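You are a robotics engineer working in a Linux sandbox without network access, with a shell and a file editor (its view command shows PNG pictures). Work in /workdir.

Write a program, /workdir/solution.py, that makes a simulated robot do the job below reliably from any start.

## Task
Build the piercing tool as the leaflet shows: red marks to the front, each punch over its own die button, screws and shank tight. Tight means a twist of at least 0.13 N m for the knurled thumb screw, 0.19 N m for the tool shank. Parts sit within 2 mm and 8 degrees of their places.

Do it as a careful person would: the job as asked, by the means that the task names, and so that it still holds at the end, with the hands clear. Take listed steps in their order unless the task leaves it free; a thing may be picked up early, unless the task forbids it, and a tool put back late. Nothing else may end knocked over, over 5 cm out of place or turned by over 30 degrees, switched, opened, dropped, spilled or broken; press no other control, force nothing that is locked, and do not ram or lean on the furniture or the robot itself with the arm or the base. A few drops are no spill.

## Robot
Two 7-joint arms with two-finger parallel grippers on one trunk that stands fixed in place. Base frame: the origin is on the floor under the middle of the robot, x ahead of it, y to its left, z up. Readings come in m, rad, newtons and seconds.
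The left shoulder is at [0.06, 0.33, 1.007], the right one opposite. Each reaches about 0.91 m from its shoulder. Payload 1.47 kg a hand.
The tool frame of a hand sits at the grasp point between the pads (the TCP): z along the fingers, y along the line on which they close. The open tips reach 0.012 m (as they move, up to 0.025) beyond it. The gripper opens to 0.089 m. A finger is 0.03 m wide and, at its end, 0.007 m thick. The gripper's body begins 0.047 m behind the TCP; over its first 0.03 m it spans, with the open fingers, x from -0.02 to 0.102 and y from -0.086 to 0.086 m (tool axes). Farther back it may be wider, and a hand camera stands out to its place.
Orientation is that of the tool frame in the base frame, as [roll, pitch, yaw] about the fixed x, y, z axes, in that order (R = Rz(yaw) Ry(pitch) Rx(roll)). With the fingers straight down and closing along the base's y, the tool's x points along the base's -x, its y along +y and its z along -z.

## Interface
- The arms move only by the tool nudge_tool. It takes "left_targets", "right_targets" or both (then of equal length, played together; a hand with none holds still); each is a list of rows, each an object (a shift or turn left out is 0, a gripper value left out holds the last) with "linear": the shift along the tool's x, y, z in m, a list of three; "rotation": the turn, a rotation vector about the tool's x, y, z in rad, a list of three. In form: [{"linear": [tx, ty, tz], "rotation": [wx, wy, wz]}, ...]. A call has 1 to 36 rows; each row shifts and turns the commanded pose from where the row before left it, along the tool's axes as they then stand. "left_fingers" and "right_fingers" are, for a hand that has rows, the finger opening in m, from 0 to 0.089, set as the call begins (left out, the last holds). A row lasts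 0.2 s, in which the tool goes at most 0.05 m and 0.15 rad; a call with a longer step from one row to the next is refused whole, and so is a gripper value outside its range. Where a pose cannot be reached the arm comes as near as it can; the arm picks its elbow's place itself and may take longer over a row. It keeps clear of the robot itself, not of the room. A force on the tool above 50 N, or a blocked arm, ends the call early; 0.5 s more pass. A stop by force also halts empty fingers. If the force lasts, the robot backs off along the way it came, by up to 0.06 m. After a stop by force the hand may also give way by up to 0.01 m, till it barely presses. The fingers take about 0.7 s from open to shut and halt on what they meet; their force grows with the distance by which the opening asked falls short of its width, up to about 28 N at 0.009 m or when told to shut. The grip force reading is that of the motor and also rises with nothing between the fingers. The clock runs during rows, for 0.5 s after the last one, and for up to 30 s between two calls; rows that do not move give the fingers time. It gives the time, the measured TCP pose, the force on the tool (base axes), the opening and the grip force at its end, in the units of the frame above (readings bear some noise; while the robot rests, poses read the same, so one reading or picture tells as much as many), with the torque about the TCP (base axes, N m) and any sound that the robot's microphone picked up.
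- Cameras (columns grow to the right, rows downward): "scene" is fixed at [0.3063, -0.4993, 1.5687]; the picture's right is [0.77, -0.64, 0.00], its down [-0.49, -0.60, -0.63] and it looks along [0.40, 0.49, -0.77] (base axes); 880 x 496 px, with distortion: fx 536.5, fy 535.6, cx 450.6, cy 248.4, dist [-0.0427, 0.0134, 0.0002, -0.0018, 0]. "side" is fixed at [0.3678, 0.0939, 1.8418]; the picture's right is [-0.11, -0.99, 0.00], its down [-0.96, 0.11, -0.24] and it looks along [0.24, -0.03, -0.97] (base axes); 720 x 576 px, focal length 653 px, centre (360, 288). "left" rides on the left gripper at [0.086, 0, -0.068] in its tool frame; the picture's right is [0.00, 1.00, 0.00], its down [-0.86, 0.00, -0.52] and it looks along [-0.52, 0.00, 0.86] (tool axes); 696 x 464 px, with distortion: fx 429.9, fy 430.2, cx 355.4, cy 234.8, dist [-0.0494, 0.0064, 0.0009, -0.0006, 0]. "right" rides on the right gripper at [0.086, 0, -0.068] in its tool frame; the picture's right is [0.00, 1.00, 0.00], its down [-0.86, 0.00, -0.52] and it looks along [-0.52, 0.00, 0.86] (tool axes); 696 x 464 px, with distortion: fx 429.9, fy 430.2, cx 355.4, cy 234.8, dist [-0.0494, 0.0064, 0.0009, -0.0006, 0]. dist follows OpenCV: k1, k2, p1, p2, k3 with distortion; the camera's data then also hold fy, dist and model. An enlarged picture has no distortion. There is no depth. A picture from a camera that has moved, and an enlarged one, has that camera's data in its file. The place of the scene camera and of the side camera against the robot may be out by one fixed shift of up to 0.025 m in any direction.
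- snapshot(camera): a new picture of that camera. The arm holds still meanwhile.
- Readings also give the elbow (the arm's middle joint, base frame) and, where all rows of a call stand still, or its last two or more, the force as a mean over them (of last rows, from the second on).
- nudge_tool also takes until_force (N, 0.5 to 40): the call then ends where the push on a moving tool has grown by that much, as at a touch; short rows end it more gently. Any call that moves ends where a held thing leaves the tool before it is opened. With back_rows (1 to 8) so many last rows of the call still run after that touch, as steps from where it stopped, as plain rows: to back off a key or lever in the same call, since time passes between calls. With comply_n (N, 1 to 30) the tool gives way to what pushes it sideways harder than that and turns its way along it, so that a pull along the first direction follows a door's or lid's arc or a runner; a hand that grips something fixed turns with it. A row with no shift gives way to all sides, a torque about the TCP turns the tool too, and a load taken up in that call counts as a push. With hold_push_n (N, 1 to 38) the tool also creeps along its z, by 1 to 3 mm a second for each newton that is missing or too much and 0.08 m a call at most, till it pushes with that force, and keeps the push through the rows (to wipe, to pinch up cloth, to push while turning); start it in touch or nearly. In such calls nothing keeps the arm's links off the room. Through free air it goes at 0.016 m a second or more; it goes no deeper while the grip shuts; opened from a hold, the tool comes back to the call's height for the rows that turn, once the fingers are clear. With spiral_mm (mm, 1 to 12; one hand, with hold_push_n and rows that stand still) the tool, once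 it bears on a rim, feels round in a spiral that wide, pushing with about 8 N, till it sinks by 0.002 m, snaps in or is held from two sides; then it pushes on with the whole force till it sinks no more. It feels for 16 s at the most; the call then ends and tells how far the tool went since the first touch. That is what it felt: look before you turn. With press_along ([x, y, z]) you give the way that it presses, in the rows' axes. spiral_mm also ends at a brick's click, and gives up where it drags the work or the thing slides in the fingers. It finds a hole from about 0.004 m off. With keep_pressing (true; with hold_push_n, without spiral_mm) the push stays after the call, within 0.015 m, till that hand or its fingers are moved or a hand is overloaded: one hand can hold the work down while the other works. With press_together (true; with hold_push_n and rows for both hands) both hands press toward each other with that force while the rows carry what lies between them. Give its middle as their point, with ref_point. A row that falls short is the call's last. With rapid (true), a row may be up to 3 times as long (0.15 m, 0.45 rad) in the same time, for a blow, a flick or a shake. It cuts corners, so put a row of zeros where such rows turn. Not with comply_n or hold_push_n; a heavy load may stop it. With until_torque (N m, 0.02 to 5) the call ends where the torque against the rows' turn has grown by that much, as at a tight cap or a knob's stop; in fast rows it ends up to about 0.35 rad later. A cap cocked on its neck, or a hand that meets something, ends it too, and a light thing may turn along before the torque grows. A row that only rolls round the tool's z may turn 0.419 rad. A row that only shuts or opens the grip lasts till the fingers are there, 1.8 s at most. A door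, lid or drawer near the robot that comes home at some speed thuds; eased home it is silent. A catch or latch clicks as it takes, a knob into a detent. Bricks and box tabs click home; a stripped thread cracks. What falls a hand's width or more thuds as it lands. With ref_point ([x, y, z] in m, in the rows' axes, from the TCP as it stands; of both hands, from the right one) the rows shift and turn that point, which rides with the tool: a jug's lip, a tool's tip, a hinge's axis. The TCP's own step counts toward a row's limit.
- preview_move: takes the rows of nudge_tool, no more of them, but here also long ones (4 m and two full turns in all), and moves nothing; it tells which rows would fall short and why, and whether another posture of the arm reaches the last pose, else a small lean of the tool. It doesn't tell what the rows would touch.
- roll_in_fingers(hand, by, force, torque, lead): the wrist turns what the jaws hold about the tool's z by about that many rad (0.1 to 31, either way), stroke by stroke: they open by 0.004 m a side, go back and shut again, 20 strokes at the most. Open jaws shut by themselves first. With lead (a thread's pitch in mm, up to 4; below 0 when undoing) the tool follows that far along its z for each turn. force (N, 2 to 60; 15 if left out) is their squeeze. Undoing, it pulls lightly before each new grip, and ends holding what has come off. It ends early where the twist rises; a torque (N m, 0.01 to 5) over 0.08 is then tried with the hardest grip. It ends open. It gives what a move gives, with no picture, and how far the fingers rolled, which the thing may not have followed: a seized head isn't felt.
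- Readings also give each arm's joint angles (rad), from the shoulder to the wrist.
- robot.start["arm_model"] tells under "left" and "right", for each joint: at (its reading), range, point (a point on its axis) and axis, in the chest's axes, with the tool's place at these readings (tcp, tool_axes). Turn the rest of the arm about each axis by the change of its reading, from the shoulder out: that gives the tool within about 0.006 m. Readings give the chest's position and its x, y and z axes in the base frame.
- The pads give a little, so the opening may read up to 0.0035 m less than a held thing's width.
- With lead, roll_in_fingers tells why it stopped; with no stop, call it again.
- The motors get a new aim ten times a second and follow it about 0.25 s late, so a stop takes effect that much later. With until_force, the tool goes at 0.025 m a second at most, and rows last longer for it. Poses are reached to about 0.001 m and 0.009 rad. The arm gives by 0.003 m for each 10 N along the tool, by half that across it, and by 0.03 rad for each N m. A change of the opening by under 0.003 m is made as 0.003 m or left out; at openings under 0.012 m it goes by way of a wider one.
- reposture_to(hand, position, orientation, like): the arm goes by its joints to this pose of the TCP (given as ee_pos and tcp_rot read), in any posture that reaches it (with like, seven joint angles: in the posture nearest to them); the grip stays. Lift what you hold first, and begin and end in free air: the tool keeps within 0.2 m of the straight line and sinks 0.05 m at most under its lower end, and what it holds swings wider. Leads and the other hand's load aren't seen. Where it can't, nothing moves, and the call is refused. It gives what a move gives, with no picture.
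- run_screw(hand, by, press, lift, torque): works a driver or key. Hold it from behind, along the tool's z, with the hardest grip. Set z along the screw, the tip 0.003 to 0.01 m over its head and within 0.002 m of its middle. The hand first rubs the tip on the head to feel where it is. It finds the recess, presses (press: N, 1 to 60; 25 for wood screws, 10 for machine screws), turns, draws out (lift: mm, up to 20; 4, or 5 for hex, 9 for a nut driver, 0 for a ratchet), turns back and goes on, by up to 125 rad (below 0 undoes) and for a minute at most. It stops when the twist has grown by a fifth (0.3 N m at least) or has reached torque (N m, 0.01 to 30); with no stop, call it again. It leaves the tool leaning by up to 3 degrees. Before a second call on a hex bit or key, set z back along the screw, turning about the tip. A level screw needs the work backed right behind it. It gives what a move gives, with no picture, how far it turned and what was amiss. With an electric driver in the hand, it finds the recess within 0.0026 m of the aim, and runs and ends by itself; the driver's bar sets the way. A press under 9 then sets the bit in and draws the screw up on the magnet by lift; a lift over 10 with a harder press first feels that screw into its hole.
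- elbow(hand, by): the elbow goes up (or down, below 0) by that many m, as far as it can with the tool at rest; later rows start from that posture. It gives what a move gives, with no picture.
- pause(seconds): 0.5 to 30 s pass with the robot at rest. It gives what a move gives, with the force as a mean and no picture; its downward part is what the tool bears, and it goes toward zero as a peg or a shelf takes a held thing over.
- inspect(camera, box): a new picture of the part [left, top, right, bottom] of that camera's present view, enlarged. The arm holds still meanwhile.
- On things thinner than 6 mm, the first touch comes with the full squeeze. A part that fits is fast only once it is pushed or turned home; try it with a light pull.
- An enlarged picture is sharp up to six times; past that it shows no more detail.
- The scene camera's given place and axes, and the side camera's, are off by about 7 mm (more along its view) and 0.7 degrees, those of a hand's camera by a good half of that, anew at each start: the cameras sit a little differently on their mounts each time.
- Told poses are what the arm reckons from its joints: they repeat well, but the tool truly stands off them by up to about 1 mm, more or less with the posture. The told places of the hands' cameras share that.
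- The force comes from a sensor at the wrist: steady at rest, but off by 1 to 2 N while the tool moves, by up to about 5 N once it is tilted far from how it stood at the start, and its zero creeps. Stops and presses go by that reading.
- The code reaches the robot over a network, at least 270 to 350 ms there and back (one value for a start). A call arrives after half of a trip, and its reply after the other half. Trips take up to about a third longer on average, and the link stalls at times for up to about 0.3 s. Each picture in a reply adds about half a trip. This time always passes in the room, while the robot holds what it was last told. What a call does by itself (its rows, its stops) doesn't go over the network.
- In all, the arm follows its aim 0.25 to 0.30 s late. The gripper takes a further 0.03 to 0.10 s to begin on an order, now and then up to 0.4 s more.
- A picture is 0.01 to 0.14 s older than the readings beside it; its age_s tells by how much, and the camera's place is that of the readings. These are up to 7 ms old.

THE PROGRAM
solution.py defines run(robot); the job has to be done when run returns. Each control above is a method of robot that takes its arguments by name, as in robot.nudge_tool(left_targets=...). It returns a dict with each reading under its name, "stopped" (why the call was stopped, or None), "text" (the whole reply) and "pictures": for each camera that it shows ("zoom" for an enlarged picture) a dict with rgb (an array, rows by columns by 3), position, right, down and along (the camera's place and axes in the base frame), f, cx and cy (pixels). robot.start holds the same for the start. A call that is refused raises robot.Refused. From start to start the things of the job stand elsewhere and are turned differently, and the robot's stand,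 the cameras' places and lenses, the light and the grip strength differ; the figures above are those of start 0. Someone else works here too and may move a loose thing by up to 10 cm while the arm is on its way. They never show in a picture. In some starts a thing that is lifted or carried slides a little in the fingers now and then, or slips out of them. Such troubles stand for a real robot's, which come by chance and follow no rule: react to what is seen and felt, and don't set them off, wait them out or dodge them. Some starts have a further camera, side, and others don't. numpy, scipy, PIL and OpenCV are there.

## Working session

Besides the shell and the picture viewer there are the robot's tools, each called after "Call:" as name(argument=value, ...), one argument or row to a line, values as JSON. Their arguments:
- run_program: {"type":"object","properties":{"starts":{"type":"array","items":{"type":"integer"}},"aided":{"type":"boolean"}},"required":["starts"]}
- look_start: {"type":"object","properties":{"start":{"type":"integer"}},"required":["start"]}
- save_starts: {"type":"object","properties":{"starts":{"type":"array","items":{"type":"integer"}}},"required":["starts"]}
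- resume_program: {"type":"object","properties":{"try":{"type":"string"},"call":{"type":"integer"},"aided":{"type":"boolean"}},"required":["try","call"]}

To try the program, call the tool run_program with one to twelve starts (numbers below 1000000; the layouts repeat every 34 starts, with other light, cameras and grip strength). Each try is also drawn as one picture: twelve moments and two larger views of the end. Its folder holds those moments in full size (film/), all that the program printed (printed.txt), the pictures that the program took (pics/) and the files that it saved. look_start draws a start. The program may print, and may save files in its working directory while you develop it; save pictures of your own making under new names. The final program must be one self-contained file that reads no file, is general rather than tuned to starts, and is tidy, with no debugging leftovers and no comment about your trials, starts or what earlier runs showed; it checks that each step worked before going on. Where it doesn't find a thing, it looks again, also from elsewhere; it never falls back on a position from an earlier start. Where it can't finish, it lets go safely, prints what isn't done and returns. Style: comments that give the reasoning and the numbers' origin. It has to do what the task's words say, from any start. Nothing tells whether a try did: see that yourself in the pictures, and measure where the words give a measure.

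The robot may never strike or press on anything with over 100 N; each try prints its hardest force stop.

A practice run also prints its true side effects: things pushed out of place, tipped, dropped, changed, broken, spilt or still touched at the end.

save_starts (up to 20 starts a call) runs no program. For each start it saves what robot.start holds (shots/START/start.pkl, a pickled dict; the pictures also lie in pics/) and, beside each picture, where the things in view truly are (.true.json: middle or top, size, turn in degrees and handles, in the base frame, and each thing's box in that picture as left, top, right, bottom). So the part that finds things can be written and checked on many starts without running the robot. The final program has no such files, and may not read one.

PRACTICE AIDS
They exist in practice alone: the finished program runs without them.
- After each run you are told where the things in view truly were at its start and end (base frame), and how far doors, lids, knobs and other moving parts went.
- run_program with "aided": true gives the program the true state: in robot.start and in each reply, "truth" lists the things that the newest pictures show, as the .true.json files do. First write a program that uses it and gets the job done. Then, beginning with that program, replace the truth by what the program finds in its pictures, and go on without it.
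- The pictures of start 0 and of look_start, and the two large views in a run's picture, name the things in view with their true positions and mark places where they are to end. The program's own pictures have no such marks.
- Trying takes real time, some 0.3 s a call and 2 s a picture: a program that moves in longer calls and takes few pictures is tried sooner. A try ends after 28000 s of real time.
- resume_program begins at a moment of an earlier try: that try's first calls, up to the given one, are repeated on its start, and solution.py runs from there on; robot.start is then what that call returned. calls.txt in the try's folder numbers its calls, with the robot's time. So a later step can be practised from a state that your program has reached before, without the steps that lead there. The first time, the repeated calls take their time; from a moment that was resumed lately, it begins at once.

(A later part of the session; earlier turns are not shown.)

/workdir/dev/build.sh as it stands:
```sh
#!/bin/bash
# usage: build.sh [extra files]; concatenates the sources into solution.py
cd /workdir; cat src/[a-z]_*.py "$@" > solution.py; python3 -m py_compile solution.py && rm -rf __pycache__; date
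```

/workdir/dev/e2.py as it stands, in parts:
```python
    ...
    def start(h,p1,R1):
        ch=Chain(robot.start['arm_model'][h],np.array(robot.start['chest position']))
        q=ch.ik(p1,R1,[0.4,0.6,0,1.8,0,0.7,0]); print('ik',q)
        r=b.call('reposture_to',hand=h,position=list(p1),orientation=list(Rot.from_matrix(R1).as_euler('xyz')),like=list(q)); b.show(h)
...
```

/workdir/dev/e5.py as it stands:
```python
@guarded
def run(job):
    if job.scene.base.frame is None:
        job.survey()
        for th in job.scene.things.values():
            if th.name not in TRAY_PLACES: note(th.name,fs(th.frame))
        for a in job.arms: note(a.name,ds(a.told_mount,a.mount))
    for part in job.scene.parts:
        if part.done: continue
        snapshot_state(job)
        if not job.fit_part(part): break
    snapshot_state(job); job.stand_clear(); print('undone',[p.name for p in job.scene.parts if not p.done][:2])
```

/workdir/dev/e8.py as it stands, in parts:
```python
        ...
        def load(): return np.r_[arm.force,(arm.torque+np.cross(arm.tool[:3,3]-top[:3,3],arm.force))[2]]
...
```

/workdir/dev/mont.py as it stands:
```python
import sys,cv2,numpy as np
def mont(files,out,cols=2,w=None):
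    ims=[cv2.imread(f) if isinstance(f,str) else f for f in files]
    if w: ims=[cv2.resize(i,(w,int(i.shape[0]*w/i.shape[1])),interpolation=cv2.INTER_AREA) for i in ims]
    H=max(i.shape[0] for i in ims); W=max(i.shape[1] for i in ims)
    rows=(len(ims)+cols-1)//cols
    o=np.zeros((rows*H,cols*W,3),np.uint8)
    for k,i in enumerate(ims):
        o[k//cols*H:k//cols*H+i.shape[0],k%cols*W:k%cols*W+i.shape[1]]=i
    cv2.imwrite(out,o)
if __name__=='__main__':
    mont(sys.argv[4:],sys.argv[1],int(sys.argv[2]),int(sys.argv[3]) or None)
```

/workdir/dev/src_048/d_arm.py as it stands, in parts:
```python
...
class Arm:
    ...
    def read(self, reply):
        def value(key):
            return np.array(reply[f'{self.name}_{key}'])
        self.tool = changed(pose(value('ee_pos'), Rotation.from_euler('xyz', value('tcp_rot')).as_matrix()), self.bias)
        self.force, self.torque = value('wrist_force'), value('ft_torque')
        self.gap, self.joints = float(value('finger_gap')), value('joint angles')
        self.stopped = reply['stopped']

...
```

```bash
cd /workdir && dev/build.sh dev/h.py dev/e5.py
```

```text
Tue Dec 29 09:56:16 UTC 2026
```

Call:
run_program(
  starts=[39,44,45],
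  aided=true,
)

```text
start 39: the program ran to its end; ended at 1882 s after 851 calls; force stops 0; side effects: none; picture: runs/050_start39/film.png
truly, at the start (base frame, m): packing plate middle [0.597, 0.36, 0.761], turned -89.0 degrees; die plate middle [0.683, 0.362, 0.764], turned -89.0 degrees; stripper plate middle [0.783, 0.309, 0.761], turned -62.0 degrees; punch holder middle [0.899, 0.406, 0.769], turned -98.0 degrees; backing plate middle [0.588, 0.135, 0.762], turned -107.0 degrees; round die button middle [0.625, -0.141, 0.77], turned -117.0 degrees; round punch middle [0.678, -0.167, 0.772], turned -117.0 degrees; square die button middle [0.603, -0.186, 0.77], turned -117.0 degrees; square punch middle [0.656, -0.212, 0.772], turned -117.0 degrees; oblong die button middle [0.581, -0.231, 0.77], turned -117.0 degrees; oblong punch middle [0.633, -0.257, 0.772], turned -117.0 degrees; triangular die button middle [0.558, -0.275, 0.77], turned -117.0 degrees; triangular punch middle [0.611, -0.302, 0.772], turned -117.0 degrees; dowel pin middle [0.727, -0.192, 0.769], turned -117.0 degrees; die spring middle [0.781, -0.219, 0.792], turned -117.0 degrees; dowel pin middle [0.705, -0.237, 0.769], turned -117.0 degrees
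truly, at the end (base frame, m): packing plate middle [0.711, 0.03, 0.765], turned -90.0 degrees; die plate middle [0.711, 0.03, 0.774], turned -90.0 degrees; stripper plate middle [0.711, 0.03, 0.787], turned -90.0 degrees; punch holder middle [0.711, 0.03, 0.835], turned -90.0 degrees; backing plate middle [0.711, 0.03, 0.842], turned -90.0 degrees; round die button middle [0.712, 0.073, 0.774], turned -91.0 degrees; round punch middle [0.712, 0.072, 0.812], turned -78.0 degrees; square die button middle [0.713, 0.049, 0.774], turned -93.0 degrees; square punch middle [0.712, 0.05, 0.812], turned -90.0 degrees; oblong die button middle [0.712, 0.01, 0.774], turned -89.0 degrees; oblong punch middle [0.711, 0.01, 0.812], turned -95.0 degrees; triangular die button middle [0.712, -0.013, 0.774], turned -90.0 degrees; triangular punch middle [0.711, -0.013, 0.812], turned -91.0 degrees; dowel pin middle [0.692, 0.061, 0.774], turned -89.0 degrees; die spring middle [0.711, 0.108, 0.79], turned -80.0 degrees; dowel pin middle [0.73, -0.019, 0.773], turned -124.0 degrees
stripper plate: it is not where it was
undone []

start 44: the program ran to its end; ended at 2015 s after 888 calls; force stops 0; side effects: none; picture: runs/050_start44/film.png
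truly, at the start (base frame, m): packing plate middle [0.565, 0.45, 0.761], turned -101.0 degrees; die plate middle [0.649, 0.368, 0.76], turned 82.0 degrees; stripper plate middle [0.753, 0.325, 0.757], turned 59.0 degrees; punch holder middle [0.873, 0.421, 0.766], turned 84.0 degrees; backing plate middle [0.572, 0.1, 0.762], turned -85.0 degrees; round die button middle [0.567, -0.166, 0.77], turned -89.0 degrees; round punch middle [0.626, -0.165, 0.772], turned -89.0 degrees; square die button middle [0.568, -0.216, 0.77], turned -89.0 degrees; square punch middle [0.627, -0.215, 0.772], turned -89.0 degrees; oblong die button middle [0.569, -0.266, 0.77], turned -89.0 degrees; oblong punch middle [0.628, -0.265, 0.772], turned -89.0 degrees; triangular die button middle [0.57, -0.316, 0.77], turned -89.0 degrees; triangular punch middle [0.629, -0.315, 0.772], turned -89.0 degrees; dowel pin middle [0.681, -0.164, 0.769], turned -89.0 degrees; die spring middle [0.741, -0.163, 0.792], turned -89.0 degrees; dowel pin middle [0.682, -0.214, 0.769], turned -89.0 degrees
truly, at the end (base frame, m): packing plate middle [0.711, 0.08, 0.765], turned -90.0 degrees; die plate middle [0.712, 0.08, 0.774], turned -90.0 degrees; stripper plate middle [0.712, 0.08, 0.787], turned -90.0 degrees; punch holder middle [0.711, 0.08, 0.835], turned -90.0 degrees; backing plate middle [0.711, 0.08, 0.842], turned -90.0 degrees; round die button middle [0.712, 0.123, 0.774], turned -87.0 degrees; round punch middle [0.711, 0.122, 0.812], turned -105.0 degrees; square die button middle [0.712, 0.1, 0.774], turned -90.0 degrees; square punch middle [0.711, 0.1, 0.812], turned -91.0 degrees; oblong die button middle [0.713, 0.06, 0.774], turned -88.0 degrees; oblong punch middle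 [0.711, 0.06, 0.812], turned -90.0 degrees; triangular die button middle [0.713, 0.037, 0.774], turned -89.0 degrees; triangular punch middle [0.712, 0.037, 0.812], turned -90.0 degrees; dowel pin middle [0.692, 0.111, 0.774], turned -89.0 degrees; die spring middle [0.711, 0.158, 0.79], turned -89.0 degrees; dowel pin middle [0.731, 0.031, 0.774], turned -101.0 degrees
right dowel pin: it has moved in the fingers
right dowel pin: it has moved in the fingers
right dowel pin: it has moved in the fingers
right dowel pin: it has moved in the fingers
right dowel pin: it has moved in the fingers
right dowel pin: it has moved in the fingers
punch holder: it is not where it was
undone []

start 45: the program ran to its end; ended at 2139 s after 966 calls; force stops 0; side effects: none; picture: runs/050_start45/film.png
truly, at the start (base frame, m): packing plate middle [0.603, 0.395, 0.761], turned -105.0 degrees; die plate middle [0.704, 0.193, 0.746], turned -22.0 degrees; stripper plate middle [0.796, 0.437, 0.755], turned -44.0 degrees; punch holder middle [0.827, 0.147, 0.757], turned 90.0 degrees; backing plate middle [0.572, 0.008, 0.762], turned -119.0 degrees; round die button middle [0.569, -0.204, 0.77], turned -96.0 degrees; round punch middle [0.628, -0.21, 0.772], turned -96.0 degrees; square die button middle [0.565, -0.254, 0.77], turned -96.0 degrees; square punch middle [0.623, -0.259, 0.772], turned -96.0 degrees; oblong die button middle [0.56, -0.304, 0.77], turned -96.0 degrees; oblong punch middle [0.618, -0.309, 0.772], turned -96.0 degrees; triangular die button middle [0.555, -0.353, 0.77], turned -96.0 degrees; triangular punch middle [0.614, -0.359, 0.772], turned -96.0 degrees; dowel pin middle [0.683, -0.215, 0.769], turned -96.0 degrees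; die spring middle [0.743, -0.221, 0.792], turned -96.0 degrees; dowel pin middle [0.678, -0.265, 0.769], turned -96.0 degrees
truly, at the end (base frame, m): packing plate middle [0.711, 0.03, 0.765], turned -90.0 degrees; die plate middle [0.71, 0.03, 0.774], turned -90.0 degrees; stripper plate middle [0.711, 0.029, 0.787], turned -90.0 degrees; punch holder middle [0.711, 0.03, 0.835], turned -90.0 degrees; backing plate middle [0.711, 0.03, 0.842], turned -90.0 degrees; round die button middle [0.712, 0.073, 0.774], turned -88.0 degrees; round punch middle [0.711, 0.073, 0.812], turned -88.0 degrees; square die button middle [0.712, 0.05, 0.774], turned -90.0 degrees; square punch middle [0.711, 0.05, 0.812], turned -92.0 degrees; oblong die button middle [0.712, 0.01, 0.774], turned -95.0 degrees; oblong punch middle [0.711, 0.01, 0.812], turned -88.0 degrees; triangular die button middle [0.712, -0.013, 0.774], turned -91.0 degrees; triangular punch middle [0.711, -0.013, 0.812], turned -90.0 degrees; dowel pin middle [0.692, 0.061, 0.774], turned -80.0 degrees; die spring middle [0.712, 0.108, 0.79], turned -90.0 degrees; dowel pin middle [0.73, -0.019, 0.774], turned -79.0 degrees
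die plate: it is not where it was
punch holder: it is not where it was
punch holder: it came to rest on something
tool shank: it found no way there; nothing moved
tool shank: it has moved in the fingers
undone []
```

```bash
cd /workdir; for r in runs/050_*; do echo $r; grep -E "TROUBLE|PUSH|FETCH|found|truth|no route|Traceback|across|END" $r/log.txt | cut -c1-170 | head -40; done
```

```text
runs/050_start39
235 TROUBLE stripper plate it is not where it was
246 found 0.87 [803.5 226.9 738.3] yaw -56.79 tilt 0.37
246   truth [([803.0, 226.0, 746.0], -57.0, 0)] mid [803.5 226.8 744.3] [-0.   -0.01  1.  ]
594 punch holder PUSH 19.3 l az98 l79 at [43 41 29] w0 d0.0 spare 19 119 tw 5 8 to [823 420 757] y-45
624 found 0.52 [805.3 415.5 751.8] yaw -97.68 tilt 31.85
624   truth [([814.0, 414.0, 768.0], -98.0, 30)] mid [814.2 414.6 766.3] [ 0.53 -0.05  0.85]
851 END
runs/050_start44
82 across [-3.23 -3.56  0.44] [-5.21  4.34 -0.03] 0.78
82 TROUBLE right dowel pin it has moved in the fingers
93 across [-2.29 -2.55  0.23] [-3.62  3.02 -0.02] 0.65
100 across [ 0.88  0.99 -0.02] [ 1.32 -1.1   0.  ] 0.7
109 across [2.41 2.7  0.05] [ 3.73 -3.11  0.01] 0.77
109 TROUBLE right dowel pin it has moved in the fingers
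119 across [-7.81 -9.33  1.6 ] [-11.5    9.63  -0.02] 0.0
119 TROUBLE right dowel pin it has moved in the fingers
134 across [-2.47 -2.76  0.26] [-3.79  3.18  0.01] 0.76
134 TROUBLE right dowel pin it has moved in the fingers
144 across [-3.08 -3.39  0.36] [-5.06  4.25  0.01] 0.7
144 TROUBLE right dowel pin it has moved in the fingers
148 TROUBLE right dowel pin it has moved in the fingers
161 across [-2.25 -2.58  0.15] [-3.61  3.04  0.02] 0.62
223 no route [ 2.23 -0.73 -1.92  2.52  0.47 -0.39 -1.25] [703.7 116.6 888.6] yaw 39.90 tilt 135.01
629 punch holder PUSH 16.3 l az-85 l64 at [-35  27  15] w0 d0.0 spare 75 30 tw 7 7 to [898 429 739] y-173
635 TROUBLE punch holder it is not where it was
646 found 0.89 [906.9 386.9 739.2] yaw 82.26 tilt 0.11
646   truth [([906.0, 387.0, 757.0], 82.0, 0)] mid [906.9 387.  756.2] [-0.  0.  1.]
888 END
runs/050_start45
106 TROUBLE die plate it is not where it was
117 found 0.9 [650.8 220.1 738.4] yaw -20.43 tilt 0.58
117   truth [([651.0, 220.0, 746.0], -20.0, 0)] mid [650.8 220.1 744.9] [0.01 0.01 1.  ]
252 stripper plate PUSH 18.2 l az104 l45 at [-20  51  20] w0 d0.0 spare 39 82 tw -64 -70 to [777 369 764] y77
282 found 0.55 [770.5 383.4 750.6] yaw -18.74 tilt 24.78
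282   truth [([771.0, 386.0, 757.0], -19.0, 24)] mid [771.3 385.7 756.1] [0.14 0.4  0.91]
282 stripper plate PUSH 17.0 l az20 l26 at [ 58 -42   7] w0 d0.0 spare 59 33 tw 0 7 to [777 418 757] y121
309 found 0.54 [777.4 435.4 742.1] yaw 19.94 tilt 3.52
309   truth [([778.0, 436.0, 749.0], 20.0, 3)] mid [777.5 435.8 748.1] [0.03 0.06 1.  ]
683 TROUBLE punch holder it is not where it was
694 found 0.84 [823.9 134.2 739.6] yaw 90.32 tilt 0.96
694   truth [([824.0, 134.0, 757.0], 90.0, 0)] mid [824.2 134.1 756.6] [ 0.02 -0.01  1.  ]
709 TROUBLE punch holder it came to rest on something
720 found 0.81 [597.7 281.9 748.3] yaw -178.59 tilt 10.74
720   truth [([597.0, 279.0, 767.0], -179.0, 11)] mid [596.8 278.8 765. ] [-0.05 -0.18  0.98]
853 no route [ 2.59 -0.78 -2.5   1.58 -0.48  0.72 -0.2 ] [704.7  26.4 923.1] yaw 29.96 tilt 165.17
855 TROUBLE tool shank it found no way there; nothing moved
858 TROUBLE tool shank it has moved in the fingers
883 across [0.15 0.42 0.21] [ 0.18 -0.1  -0.  ] 0.56
966 END
```

```bash
cd /workdir && awk '$1>=56&&$1<=175' runs/050_start44/log.txt | cut -c1-150
```

```text
56 held [-0.14  0.3  -0.04] [ 0.32  0.14 -0.01] 0.65
56 guide [-0.47 -0.36 -0.65] [0.  0.  0.1] 0.79
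56 miss [-0.01  0.35 15.47] [ 0.27 -0.11  0.22]
57 went to [-0.05  0.4   0.29] [ 0.33 -0.09  0.19] [-1.3 -1.1  3. ] None
60 placed [ 0.01  0.1  -0.36] [-0. -0.  0.] 0.79 [np.float64(0.77), np.float64(0.7), np.float64(0.48)]
60 right dowel pin  1.1 l az50 l35 at [ 1  1 34] w8 d0.0 spare 37 124 tw -4 24 to [730  31 749] y-0
63 seen [0.94 0.49 0.07] [ 0.04 -0.02  0.04] 0.74
66 seen [-0.12 -0.05  0.06] [ 0.04 -0.02 -0.  ] 0.75
67 down [ 0.57 -0.25 -0.54] [ 0.04  0.03 -0.05] [-0.5  0.3 -0.1] None
68 shut [-0.5  0.4 -0.1] 0.0081
71 held [-1.   -0.9  -0.38] [-0.81  0.82 -0.05] 0.59
71 guide [0.   0.54 0.05] [ 0.    0.   -0.09] 0.8
75 held [-0.38 -0.19 -0.19] [-0.23  0.35 -0.05] 0.57
75 guide [ 0.25 -0.    0.04] [ 0.    0.   -0.08] 0.71
75 miss [-0.61  0.45 14.89] [-0.11  0.4  -0.02]
77 went to [ 1.52  0.97 10.87] [ 0.04 -0.21 -0.03] [-0.4  0.3  0.3] stopped in row 9 (le
79 held [ 0.3   0.38 -0.12] [ 0.03  0.04 -0.03] 0.64
82 across [-3.23 -3.56  0.44] [-5.21  4.34 -0.03] 0.78
82 TROUBLE right dowel pin it has moved in the fingers
83 right dowel pin  0.5 l az50 l43 at [ 2  3 36] w8 d0.0 spare 127 142 tw 24 29 to [730  31 749] y-0
86 held [ 0.13  0.13 -0.04] [ 0.07 -0.17  0.05] 0.59
86 guide [-0.18  0.78  0.01] [ 0.    0.   -0.01] 0.76
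90 held [-0.01 -0.08 -0.  ] [-0.06  0.06 -0.01] 0.64
93 across [-2.29 -2.55  0.23] [-3.62  3.02 -0.02] 0.65
93 guide [ 0.3   0.18 -0.06] [0. 0. 0.] 0.76
93 miss [-3.11 -2.77 15.02] [-3.95  3.2  -0.02]
95 went to [ 0.89  1.05 10.69] [ 0.38 -0.2  -0.02] [-1.3  0.6  0.9] stopped in row 9 (le
97 held [1.03 1.54 0.26] [ 1.09 -0.96  0.05] 0.83
100 across [ 0.88  0.99 -0.02] [ 1.32 -1.1   0.  ] 0.7
100 guide [ 0.65  0.12 -0.05] [0.   0.   0.03] 0.88
100 miss [ 2.47  3.15 15.89] [ 2.29 -2.1   0.03]
104 went to [-0.08  1.   10.43] [-0.09 -0.1  -0.  ] [-0.4  0.6  0. ] stopped in row 9 (le
106 held [0.78 0.49 0.22] [ 0.28 -0.24 -0.03] 0.78
109 across [2.41 2.7  0.05] [ 3.73 -3.11  0.01] 0.77
109 TROUBLE right dowel pin it has moved in the fingers
110 right dowel pin  7.6 l az50 l40 at [ 1  1 35] w8 d0.0 spare 147 39 tw 29 -35 to [ 682 -213  745] y21
113 held [-1.38 -1.25 -0.5 ] [-1.4   1.2   0.02] 0.73
113 guide [0. 0. 0.] [0. 0. 0.] 0.0
116 held [ -0.29  -0.37 -12.25] [-0.66  0.42  0.06] 0.78
119 across [-7.81 -9.33  1.6 ] [-11.5    9.63  -0.02] 0.0
119 TROUBLE right dowel pin it has moved in the fingers
120 right dowel pin  0.5 l az50 l42 at [ 2  1 48] w8 d0.0 spare 43 143 tw -36 28 to [730  31 749] y-0
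123 held [-0.22 -0.26 -0.16] [-0.29  0.16  0.04] 0.77
123 guide [ 0.2   0.68 -0.13] [ 0.    0.   -0.02] 0.76
131 held [ 0.11 -0.08 -0.07] [-0.08 -0.04  0.03] 0.78
134 across [-2.47 -2.76  0.26] [-3.79  3.18  0.01] 0.76
134 TROUBLE right dowel pin it has moved in the fingers
135 right dowel pin  0.5 l az50 l48 at [ 2  1 48] w8 d0.0 spare 144 153 tw 27 32 to [730  31 749] y-0
138 held [-0.21 -0.25 -0.21] [-0.49  0.37  0.02] 0.63
138 guide [ 0.16  0.9  -0.19] [ 0.  0. -0.] 0.76
141 held [-0.04 -0.1  -0.22] [-0.2   0.2  -0.01] 0.71
144 across [-3.08 -3.39  0.36] [-5.06  4.25  0.01] 0.7
144 TROUBLE right dowel pin it has moved in the fingers
145 right dowel pin  7.7 l az50 l55 at [ 1  1 49] w8 d0.0 spare 155 70 tw 32 42 to [ 682 -213  745] y-19
148 held [6.22 7.46 0.38] [ 9.27 -7.83  0.01] 0.81
148 TROUBLE right dowel pin it has moved in the fingers
149 right dowel pin  0.5 l az50 l43 at [ 2  1 49] w8 d0.0 spare 80 144 tw 34 28 to [730  31 749] y-0
151 held [0.06 0.18 0.02] [ 0.14 -0.16  0.03] 0.8
151 guide [-0.25  0.93 -0.25] [0.   0.   0.02] 0.74
158 held [-0.01  0.02 -0.03] [-0.03 -0.04  0.04] 0.71
161 across [-2.25 -2.58  0.15] [-3.61  3.04  0.02] 0.62
161 guide [-0.04  0.26 -0.24] [ 0.    0.   -0.02] 0.82
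161 miss [-2.62 -2.58 15.36] [-3.63  2.89  0.16]
163 went to [ 0.28  0.23 -2.3 ] [ 0.   -0.28 -0.14] [-0.5  0.2 -0.3] None
166 placed [-0.25 -0.55 -0.32] [ 0.16 -0.06  0.  ] 0.64 [np.float64(0.63), np.float64(0.63), np.float64(0.59)]
166 packing plate  6.3 l az0 l10 at [12  0  4] w56 d4.6 spare 186 39 tw 117 72 to [711  80 761] y-0
168 seen [ 0.61 -0.44  1.58] [ 0.43  0.44 -0.04] 0.9
171 seen [-0.25  0.11 -0.07] [ 0.34 -0.19 -0.01] 0.91
172 down [-0.33  0.04 -0.73] [-0.23 -0.21 -0.17] [ 0.1 -0.2 -0.3] None
173 shut [ 0.3  0.1 -0.2] 0.0561
```

```bash
cd /workdir && R=runs/050_start44; python3 dev/mont.py v/m.png 3 620 $R/n0075_held.jpg $R/n0079_held.jpg $R/n0082_across.jpg $R/n0090_held.jpg $R/n0093_across.jpg $R/n0100_across.jpg $R/n0134_across.jpg $R/n0144_across.jpg $R/n0161_across.jpg; awk '$1>=72&&$1<=82' $R/trace.txt | cut -c1-260
```

```text
72 187.8 nudge l 7 {} [721.4  38.2 825.3] [-0.07  0.83  0.51  1.66 -0.47  0.16 -0.07] F [-0.5  0.4 -0.4] T [-0.04 -0.07  0.  ] gap 0.0081 
73 189.2 nudge l 2 {} [721.2  38.  818.7] [-0.06  0.84  0.5   1.66 -0.47  0.15 -0.07] F [-0.4  0.3 -0.5] T [-0.04 -0.07  0.01] gap 0.0081 
74 190.8 nudge l 3 {} [721.2  38.4 819.2] [-0.06  0.84  0.5   1.66 -0.47  0.15 -0.07] F [-0.7  0.1 -0.4] T [-0.02 -0.1   0.03] gap 0.0081 
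76 194.6 nudge l 2 {} [721.   38.  818.6] [-0.07  0.84  0.51  1.66 -0.47  0.15 -0.07] F [-0.5  0.3 -0.5] T [-0.04 -0.08  0.  ] gap 0.0081 
77 197.2 nudge l 10 {'until_force': 12} [721.6  36.8 814.8] [-0.06  0.85  0.5   1.66 -0.47  0.13 -0.07] F [-0.4  0.3  0.3] T [-0.02 -0.1   0.02] gap 0.0081 stopped in row 9 (left hand): the force on the tool changed by as much as was asked; the commanded pose 
78 198.6 nudge l 2 {} [721.2  37.9 820.2] [-0.07  0.84  0.51  1.66 -0.46  0.15 -0.08] F [-0.5  0.3 -0.6] T [-0.04 -0.08  0.  ] gap 0.0081 
80 203.5 nudge r 13 {} [ 519.8 -299.8  999.3] [ 1.17 -1.1  -1.46  2.76 -0.48 -0.06 -0.79] F [-0.2 -0.4 -0.2] T [ 0.05 -0.02  0.02] gap 0.0129 
82 207.4 nudge r 13 {} [ 419.5 -330.5 1040.7] [ 0.41 -0.66 -0.32  2.45 -0.26  1.07  0.22] F [ 0.3 -0.2 -0.2] T [0.05 0.04 0.01] gap 0.0129 
```

View /workdir/v/m.png

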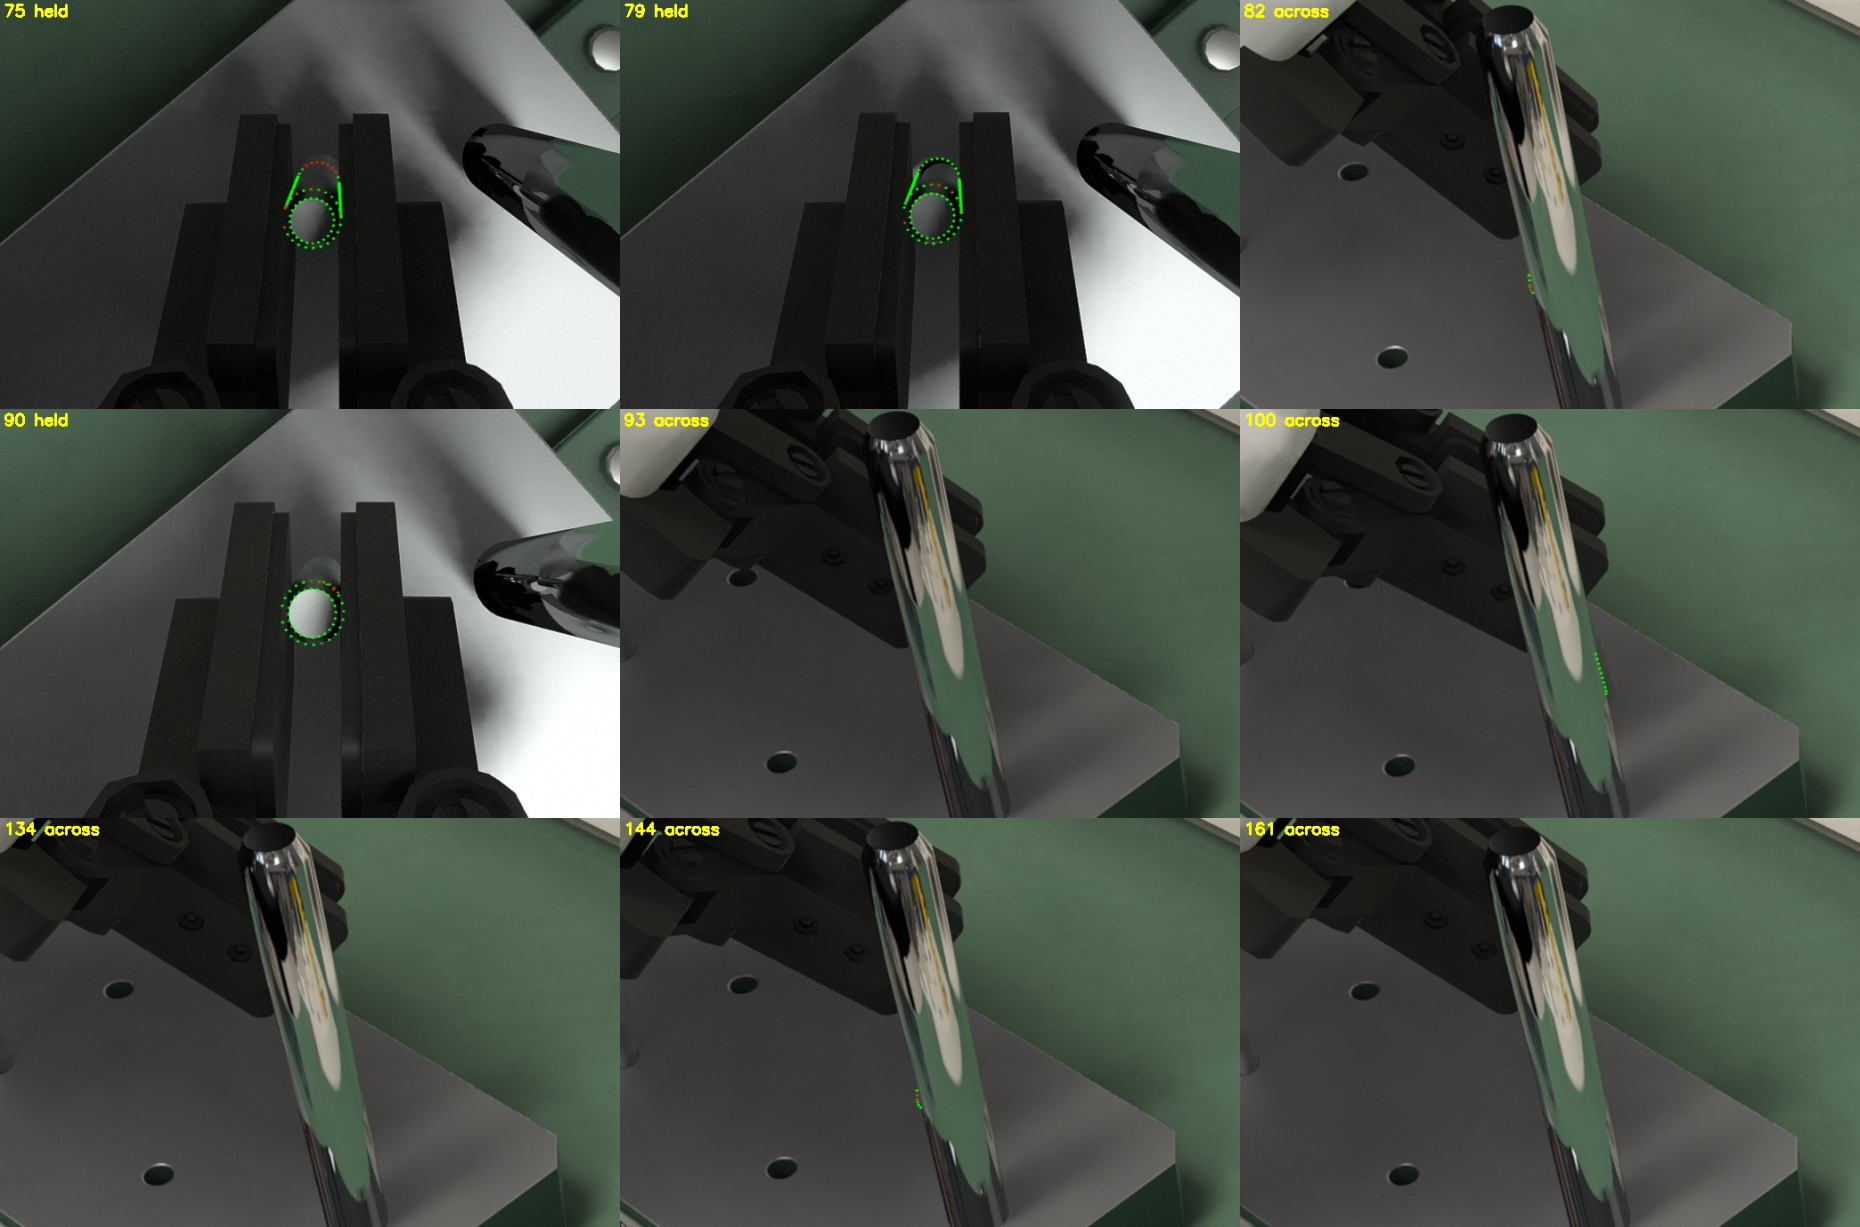

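```bash
cd /workdir && cat > dev/m83.py <<'E'
import re,glob,sys,numpy as np
rows=[]
for run in sorted(glob.glob('runs/04[1-9]_*')+glob.glob('runs/05*')):
    try: L=open(run+'/log.txt').read().split('\n')
    except: continue
    part=None; cum=np.zeros(6); sup=[]
    for l in L:
        m=re.match(r'(\d+) ((?:left |right |round |square |oblong |triangular |tool |die |packing |stripper |punch |backing )[a-z ]+?)  ',l)
        if m: part=m[2]
        if re.match(r'\d+ shut',l): cum=np.zeros(6); sup=[]; k=0
        m=re.match(r'(\d+) (held|went to) \[(.*?)\] \[(.*?)\] (.*)',l)
        if not m: continue
        v=np.array((m[3]+' '+m[4]).split(),float)
        if m[2]=='held': cum+=v; sup.append(float(m[5]))
        elif sup:
            rows.append((run[5:],int(m[1]),part,cum.copy(),v,'stopped' in m[5],sup[-1],k)); k+=1
kinds={}
for r in rows:
    if r[7]==0: kinds.setdefault(r[2].split()[-1] if 'plate' not in r[2] else r[2],[]).append(r)
for k,rs in kinds.items():
    sw=np.array([np.hypot(*r[3][3:5]) for r in rs]); sh=np.array([np.hypot(*r[3][:2]) for r in rs])
    print('%-15s n%d swing med %.2f 90%% %.2f | shift med %.2f 90%% %.2f'%(k,len(rs),np.median(sw),np.quantile(sw,.9),np.median(sh),np.quantile(sh,.9)))
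E=dict(pin=12,packing=35,die=29,button=13,stripper=16,screw=31,spring=100,holder=44,punch=44,backing=24,shank=5)
for r in rows:
    e=E[r[2].split()[-1] if 'plate' not in r[2] else r[2].split()[0]]
    if r[5] and r[4][2]>max(e-8,2.5) and r[7]<3 and not (r[0]=='048_start0' and 'die' in r[2]): print(r[0],r[1],r[2],'try',r[7],'cum',np.round(r[3],1),'stop at',np.round(r[4][:2],1),'%.1f'%(r[4][2]-e),r[6])
E
python3 dev/m83.py | cut -c1-140 | head -70
```

```text
pin             n19 swing med 0.22 90% 0.43 | shift med 0.25 90% 0.56
packing plate   n10 swing med 0.36 90% 1.31 | shift med 0.25 90% 0.41
die plate       n12 swing med 0.15 90% 0.31 | shift med 0.25 90% 0.44
button          n36 swing med 0.15 90% 0.35 | shift med 0.23 90% 0.39
stripper plate  n18 swing med 0.17 90% 0.47 | shift med 0.27 90% 0.52
screw           n19 swing med 0.48 90% 0.70 | shift med 0.65 90% 0.96
spring          n18 swing med 0.60 90% 1.04 | shift med 0.56 90% 1.11
holder          n9 swing med 0.32 90% 0.70 | shift med 0.29 90% 0.70
punch           n38 swing med 0.35 90% 0.58 | shift med 0.39 90% 0.73
backing plate   n9 swing med 0.23 90% 0.48 | shift med 0.17 90% 0.41
shank           n9 swing med 0.36 90% 0.47 | shift med 0.43 90% 0.71
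041_start3 132 die plate try 0 cum [-0.2 -0.  -4.9  0.2  0.8  0.1] stop at [0.4 0.6] -6.4 0.74
041_start3 288 stripper plate try 0 cum [-0.2 -0.1 -3.9 -0.1  2.7  0.4] stop at [0.  0.7] -0.7 0.77
041_start3 296 stripper plate try 1 cum [-0.3 -0.2 -3.5 -0.2  2.9  0.4] stop at [0.2 0.6] -0.4 0.75
041_start3 601 left die spring try 0 cum [-2.2 -3.8 -0.1 -6.1  3.5  0. ] stop at [0.5 0.9] -0.8 0.89
044_start5 652 stripper plate try 0 cum [ 0.2  0.2 -0.4  0.  -0.4 -0.2] stop at [0.6 0.7] -3.3 0.77
045_start5 629 left thumb screw try 0 cum [ 0.5 -0.5 -0.2 -0.2 -0.2  0. ] stop at [-1.4  1.4] -1.0 0.57
045_start5 638 left thumb screw try 1 cum [-0.6  0.5  0.   0.5  0.5  0. ] stop at [-1.1  0.8] -1.6 0.54
045_start5 642 left thumb screw try 2 cum [-0.6  0.5  0.   0.5  0.5  0. ] stop at [0.5 1.1] -2.8 0.54
045_start5 736 left thumb screw try 0 cum [ 0.1  0.4 -0.6  0.6 -0.1 -0. ] stop at [ 0. -1.] -2.1 0.66
045_start5 1129 square punch try 0 cum [-0.2 -0.4 -0.1 -0.6  0.   0.3] stop at [ 0.6 -0.8] -0.8 0.75
045_start5 1138 square punch try 1 cum [-0.4 -0.4 -0.1 -0.6  0.4  0.3] stop at [ 0.7 -1. ] -1.0 0.58
045_start5 1141 square punch try 2 cum [-0.4 -0.4 -0.1 -0.6  0.4  0.3] stop at [ 0.4 -0.3] -1.3 0.58
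045_start5 1308 oblong punch try 0 cum [-0.3 -0.  -0.7 -0.2  0.5  0.1] stop at [ 0.7 -1.1] -0.6 0.71
045_start5 1318 oblong punch try 1 cum [-0.6 -0.1 -0.8 -0.2  1.   0.1] stop at [-0. -1.] -1.3 0.7
045_start5 1327 oblong punch try 2 cum [-0.6 -0.1 -0.8 -0.2  1.   0.1] stop at [ 1.1 -0.6] -1.4 0.7
045_start5 1402 oblong punch try 0 cum [ 0.2 -0.7  0.  -0.6  0.1  0.1] stop at [ 1. -2.] -1.6 0.59
050_start44 77 right dowel pin try 0 cum [-1.4 -1.1 -0.6 -1.   1.2 -0.1] stop at [1.5 1. ] -1.1 0.57
050_start44 95 right dowel pin try 1 cum [-1.  -0.7 -0.7 -1.   1.1 -0.1] stop at [0.9 1. ] -1.3 0.64
050_start44 104 right dowel pin try 2 cum [ 0.1  0.9 -0.5  0.1  0.1 -0. ] stop at [-0.1  1. ] -1.6 0.83
```

```bash
cd /workdir && R=runs/050_start45; awk '($1>=680&&$1<=740)||($1>=842&&$1<=892)' $R/log.txt | grep -v "suspect\|sure\|wide" | cut -c1-150; awk '$1>=840&&$1<=866' $R/trace.txt | sed 's/F \[.*gap/gap/' | cut -c1-190
```

```text
680 placed [-0.05  0.44 -1.37] [ 0.02 -0.08  0.01] 0.81 [np.float64(0.74), np.float64(0.58), np.float64(0.59), np.float64(0.58), np.float64(0.51)]
680 punch holder  6.9 l az-100 l25 at [ 0  0 20] w10 d0.0 spare 43 185 tw -5 67 to [635 170 739] y120
683 seen [-1.1   2.54  1.16] [0.89 0.05 0.03] 0.1
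683 TROUBLE punch holder it is not where it was
694 found 0.84 [823.9 134.2 739.6] yaw 90.32 tilt 0.96
694   truth [([824.0, 134.0, 757.0], 90.0, 0)] mid [824.2 134.1 756.6] [ 0.02 -0.01  1.  ]
694 punch holder  7.1 l az-130 l30 at [-1 -1 22] w10 d0.0 spare 43 249 tw 34 -72 to [595 280 739] y-90
696 seen [-0.28  0.02 -0.79] [0.06 0.48 0.  ] 0.9
699 seen [-0.01 -0.33 -0.39] [ 0.29 -0.09 -0.1 ] 0.88
700 down [-0.34  0.34 -0.15] [-0.02  0.17 -0.27] [1.1 0.4 0.9] None
701 shut [1.  0.6 0.9] 0.0097
705 held [0.29 0.2  0.06] [-0.34  0.35  1.04] 0.82
707 set down [-0.37 -0.54  8.73] [-0.21  0.11 -0.13] [ 0.7 -1.1 -1.8] stopped in row 11 (l
709 TROUBLE punch holder it came to rest on something
720 found 0.81 [597.7 281.9 748.3] yaw -178.59 tilt 10.74
720   truth [([597.0, 279.0, 767.0], -179.0, 11)] mid [596.8 278.8 765. ] [-0.05 -0.18  0.98]
720 punch holder  0.3 l az110 l15 at [ 0  0 18] w10 d0.0 spare 226 51 tw 65 -48 to [710  30 817] y-0
722 seen [ 0.56 -0.27 -0.27] [-0.29  0.27  0.  ] 0.93
725 seen [-0.01 -0.35 -0.21] [ 0.01 -0.09 -0.  ] 0.91
726 down [-0.13  0.34  0.16] [ 0.14  0.13 -0.03] [ 0.7 -0.5  1.4] None
727 shut [-0.5 -0.3  0.9] 0.0097
730 held [ 0.    0.36 -0.16] [1.03 0.35 0.24] 0.76
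730 guide [-0.21  0.42 -0.89] [-0.    0.   -0.02] 0.92
733 held [-0.07  0.04  0.08] [ 0.07 -0.12  0.17] 0.8
733 guide [-0.26  0.36 -1.  ] [-0.    0.   -0.03] 0.87
733 miss [-0.56 -0.27 46.55] [-0.39 -0.14  0.28]
740 went to [ 0.26  0.08 -0.25] [ 0.05 -0.06  0.12] [-0.2 -0.1  1.8] None
842 went to [-0.29  0.45 -1.17] [0.09 0.21 0.03] [-0.4  0.2 -2.7] None
845 placed [-0.75  0.15 -1.26] [-0.    0.01  0.09] 0.83 [np.float64(0.76), np.float64(0.62), np.float64(0.21), np.float64(0.22), np.float64(0.38)]
845 tool shank  0.2 r az120 l15 at [ 0  0 16] w25 d0.0 spare 115 41 tw -28 -1 to [710  30 851] y-0
847 seen [ 0.56  0.21 -0.27] [-0.08 -0.03  0.02] 0.6
850 seen [-0.13  0.14 -0.42] [-0.07  0.    0.04] 0.61
851 down [-0.19  0.33  0.11] [-0.13 -0.17 -0.02] [-0.1  0.4 -0.2] None
852 shut [-0.5  0.6 -0.2] 0.0249
853 no route [ 2.59 -0.78 -2.5   1.58 -0.48  0.72 -0.2 ] [704.7  26.4 923.1] yaw 29.96 tilt 165.17
855 TROUBLE tool shank it found no way there; nothing moved
856 tool shank  0.1 r az120 l15 at [ 0  0 16] w24 d0.0 spare 215 40 tw -12 -1 to [710  30 851] y-0
858 held [  0.16  -1.05 -14.69] [-0.34  0.04 -0.05] 0.62
858 TROUBLE tool shank it has moved in the fingers
859 tool shank  6.4 r az120 l15 at [ 0  1 30] w24 d0.0 spare 34 57 tw -1 -4 to [570 200 739] y20
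862 held [-0.02 -0.22 -0.22] [-0.3   0.06 -0.09] 0.69
864 set down [ 0.57  0.84 -2.01] [ 0.35 -0.01 -0.07] [-0.6  0.3  2.9] None
866 tool shank  0.0 l az60 l10 at [ 0  0 15] w25 d0.0 spare 244 44 tw -5 6 to [710  30 851] y-0
869 seen [-0.91  0.18 -0.28] [-0.17 -0.03 -0.06] 0.7
872 seen [-0.16 -0.1  -0.48] [-0.14  0.   -0.09] 0.67
873 down [-0.28 -0.07 -0.38] [-0.04 -0.21  0.25] [ 1.  -0.3  0.5] None
874 shut [ 0.8 -0.6  0.3] 0.0249
877 held [-0.37 -0.3  -0.31] [-0.45  0.27  0.01] 0.74
877 guide [-0.2   0.05 -0.81] [-0.    0.    0.02] 0.76
880 held [ 0.09  0.05 -0.06] [ 0.12 -0.12  0.02] 0.77
883 across [0.15 0.42 0.21] [ 0.18 -0.1  -0.  ] 0.56
883 guide [-0.31  0.27 -0.8 ] [-0.    0.    0.02] 0.78
883 miss [0.09 0.01 7.86] [ 0.06 -0.26  0.11]
884 went to [-0.07 -0.02 -0.34] [ 0.14 -0.2   0.09] [0.1 0.4 1.8] None
887 placed [-0.07 -0.73 -0.18] [-0.12  0.01 -0.01] 0.8 [np.float64(0.72), np.float64(0.55)]
887 strokes 5.6980520724822865 left 130.0 25.0 [ 6.76 -8.06 40.9 ]
889 seen [-0.67  0.14 -0.26] [-0.12 -0.11 -0.07] 0.72
892 seen [ 0.01 -0.21 -0.25] [-0.06 -0.08  0.06] 0.8
840 1845.5 nudge r 3 {} [710.8  21.6 887.4] [ 2.98 -1.18 -2.08  1.06 -0.43  0.99 -1.06] gap 0.0359 
842 1851.7 nudge r 13 {'until_force': 12} [711.3  21.7 860. ] [ 2.97 -1.22 -2.09  1.08 -0.45  0.95 -1.07] gap 0.0359 
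843 1853.0 nudge r 1 {'right_fingers': 0.0409} [711.5  22.  859.6] [ 2.98 -1.22 -2.09  1.07 -0.45  0.96 -1.07] gap 0.0409 
844 1855.0 nudge r 5 {} [711.   22.2 885.3] [ 2.98 -1.19 -2.08  1.05 -0.44  1.   -1.05] gap 0.0409 
846 1860.6 nudge r 16 {'right_fingers': 0.089} [ 724.8 -338.8  858.9] [ 2.57 -0.73 -2.46  1.57 -0.44  0.77 -0.22] gap 0.0887 
848 1863.0 nudge r 1 {'right_fingers': 0.033} [ 724.8 -338.9  858.9] [ 2.57 -0.73 -2.46  1.57 -0.44  0.77 -0.22] gap 0.0329 
849 1864.2 nudge r 2 {} [ 725.3 -338.9  845.2] [ 2.58 -0.75 -2.48  1.57 -0.47  0.75 -0.21] gap 0.0329 
851 1867.6 nudge r 3 {'until_force': 8} [ 725.1 -338.8  802.8] [ 2.59 -0.82 -2.5   1.58 -0.52  0.68 -0.18] gap 0.0329 
852 1869.0 nudge r 1 {'right_fingers': 0.0} [ 725.1 -338.7  803.1] [ 2.59 -0.82 -2.5   1.58 -0.52  0.68 -0.18] gap 0.0249 
853 1871.2 nudge r 2 {'until_force': 25} [ 724.9 -338.8  828.1] [ 2.59 -0.78 -2.5   1.58 -0.48  0.72 -0.2 ] gap 0.0243 
854 1875.6 nudge r 15 {} [ 548.9 -220.3 1020.1] [ 2.3   0.2  -2.17  2.07  0.28  0.95 -0.42] gap 0.0243 
856 1877.2 nudge r 1 {'right_fingers': 0.0} [ 549.1 -220.3 1020.2] [ 2.3   0.2  -2.17  2.07  0.28  0.95 -0.42] gap 0.0243 
857 1881.7 nudge r 17 {} [705.2  26.4 923.3] [ 0.84  0.91 -0.63  1.03  0.56  1.09 -0.25] gap 0.0243 
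859 1884.5 nudge r 1 {'right_fingers': 0.0} [705.2  26.3 923.5] [ 0.84  0.91 -0.63  1.03  0.56  1.09 -0.25] gap 0.0243 
860 1886.7 elbow r 0 {'by': 0.3} [705.2  26.3 923.2] [ 0.61  0.83 -0.19  1.05  0.17  1.02 -0.09] gap 0.0243 right hand out of reach, approached as far as the arm can: row 1
861 1890.0 nudge r 12 {} [567.1 194.9 906.1] [ 0.84  0.79 -0.07  1.16  0.09  0.93 -0.12] gap 0.0243 
863 1893.9 nudge r 7 {} [566.4 194.9 824.3] [ 0.84  0.87 -0.07  1.25  0.09  0.75 -0.12] gap 0.0243 
864 1898.8 nudge r 20 {'until_force': 10} [567.2 194.4 792.3] [ 0.84  0.92 -0.06  1.26  0.09  0.69 -0.12] gap 0.0243 
865 1900.6 nudge r 1 {'right_fingers': 0.032299999999999995} [567.2 194.3 792.2] [ 0.84  0.92 -0.06  1.25  0.09  0.7  -0.12] gap 0.0319 
866 1902.8 nudge r 6 {} [567.  194.  837.7] [ 0.84  0.85 -0.06  1.24  0.08  0.78 -0.12] gap 0.0319 
```

```bash
cd /workdir && grep -n "def set_down" -A32 src/h_job.py
```

```text
263:    def set_down(self, part, plan):
264-        arm, place = plan.arm, plan.place.frame
265-        self.travel(arm, place @ inverse(self.in_hand))
266-        if not isinstance(plan, Fetch):
267-            with suppress(Trouble):
268-                self.measure_held(arm, arm.look(carry(arm.tool @ self.in_hand, part.shape.hull), 25 * MM))
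269-        goal = place @ inverse(self.in_hand)
270-        arm.move(shifted(goal, EZ * 30 * MM), 0.6)
271-        end = plan.drop if plan.drop > 0.5 * MM else -5 * MM
272-        heights = [*np.arange(26, 8, -4) * MM, *np.arange(8 * MM, end, -MM), end, end]
273-        arm.follow([shifted(goal, EZ * height) for height in heights], until_force=10)
274-        rest = arm.tool @ self.in_hand
275-        note('set down', ds(place, rest), arm.force, arm.stopped and arm.stopped[:20])
276-        self.let_go(arm, shifted(rest, EZ * (place[2, 3] - rest[2, 3])), plan.width + 2 * ROOM)
277-        if rest[2, 3] > place[2, 3] + plan.drop + 4 * MM:
278-            raise Trouble('it came to rest on something')
279-        if part.fallen:
280-            self.find(part)
281-
282-    def push(self, part, plan):
283-        arm = plan.arm
284-        self.reach_for(part, arm, plan.tool, 0)
285-        path = [shifted(arm.aim, shift) for shift in plan.way[1:]]
286-        arm.follow(path + path[-1:], until_force=25)
287-        note('pushed', arm.force, arm.stopped)
288-        part.frame = plan.end
289-        # Back off before rising, so that the tips do not lift its edge.
290-        arm.move(shifted(arm.aim, 3 * MM * unit(plan.way[-2] - plan.way[-1])), until_force=10)
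291-        self.withdraw(arm, 30 * MM)
292-        self.find(part)
293-
294-    # ---- putting it in
295-
```

```bash
cd /workdir && R=runs/050_start45; head -12 $R/log.txt | cut -c1-110; grep "^683\|^68[4-9]" $R/log.txt | head -4 | cut -c1-100; python3 dev/mont.py v/m.png 3 600 $R/n0683_seen.jpg $R/n0705_held.jpg $R/n071[0-9]_wide.jpg; for r in runs/04[6-9]_* runs/05*; do awk -v r=$r '{s=$0; sub(/^[^[]*\[[^]]*\] *\[/,"",s); split(s,a," "); j=a[1]+0; if (j>1.8||j<-1.8){n++; if(!f)f=$1}} END{print r,n+0,f}' $r/trace.txt; done; python3 - <<'E'
import pickle,numpy as np
s=pickle.load(open('/workdir/shots/0/start.pkl','rb')); print(np.round(s['arm_model']['right']['range'],2).tolist())
E
```

```text
38 base [710.4  29.7 761.3] yaw -90.03 tilt 0.00
38 tray [ 669.9 -289.2  763.3] yaw -95.52 tilt 0.00
38 rack [725.3 361.  739.3] yaw -105.13 tilt 0.00
38 stand [571.7   7.7 739.3] yaw -119.49 tilt 0.00
38 leaflet [914.5  14.5 745.3] yaw -98.50 tilt 0.00
38 packing plate [603.1 395.5 755.1] yaw -105.37 tilt 0.74
38 die plate [703.7 192.3 738. ] yaw -22.33 tilt 1.60
38 stripper plate [796.1 435.5 746.5] yaw -43.63 tilt 10.55
38 punch holder [826.4 146.7 737.2] yaw 90.21 tilt 0.18
38 backing plate [571.8   7.9 756.1] yaw -119.41 tilt 0.44
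38 right [ 0.32 -2.54 -2.69] [-0.25 -0.23  0.04]
38 left [ 4.1  -3.12  3.  ] [-0.2  -0.24 -0.37]
683 seen [-1.1   2.54  1.16] [0.89 0.05 0.03] 0.1
683 TROUBLE punch holder it is not where it was
687 wide [0.83 0.15]
688 suspect 0.91 [823.6 134.2 738.9] yaw 90.26 tilt 1.44
runs/046_start9 0 
runs/047_start9 0 
runs/048_start0 0 
runs/048_start2 0 
runs/049_start0 0 
runs/049_start8 0 
runs/050_start39 0 
runs/050_start44 6 216
runs/050_start45 53 786
[[-3.05, 3.05], [-2.02, 2.06], [-3.05, 3.05], [-0.05, 3.16], [-3.05, 3.05], [-1.66, 3.11], [-3.05, 3.05]]
```

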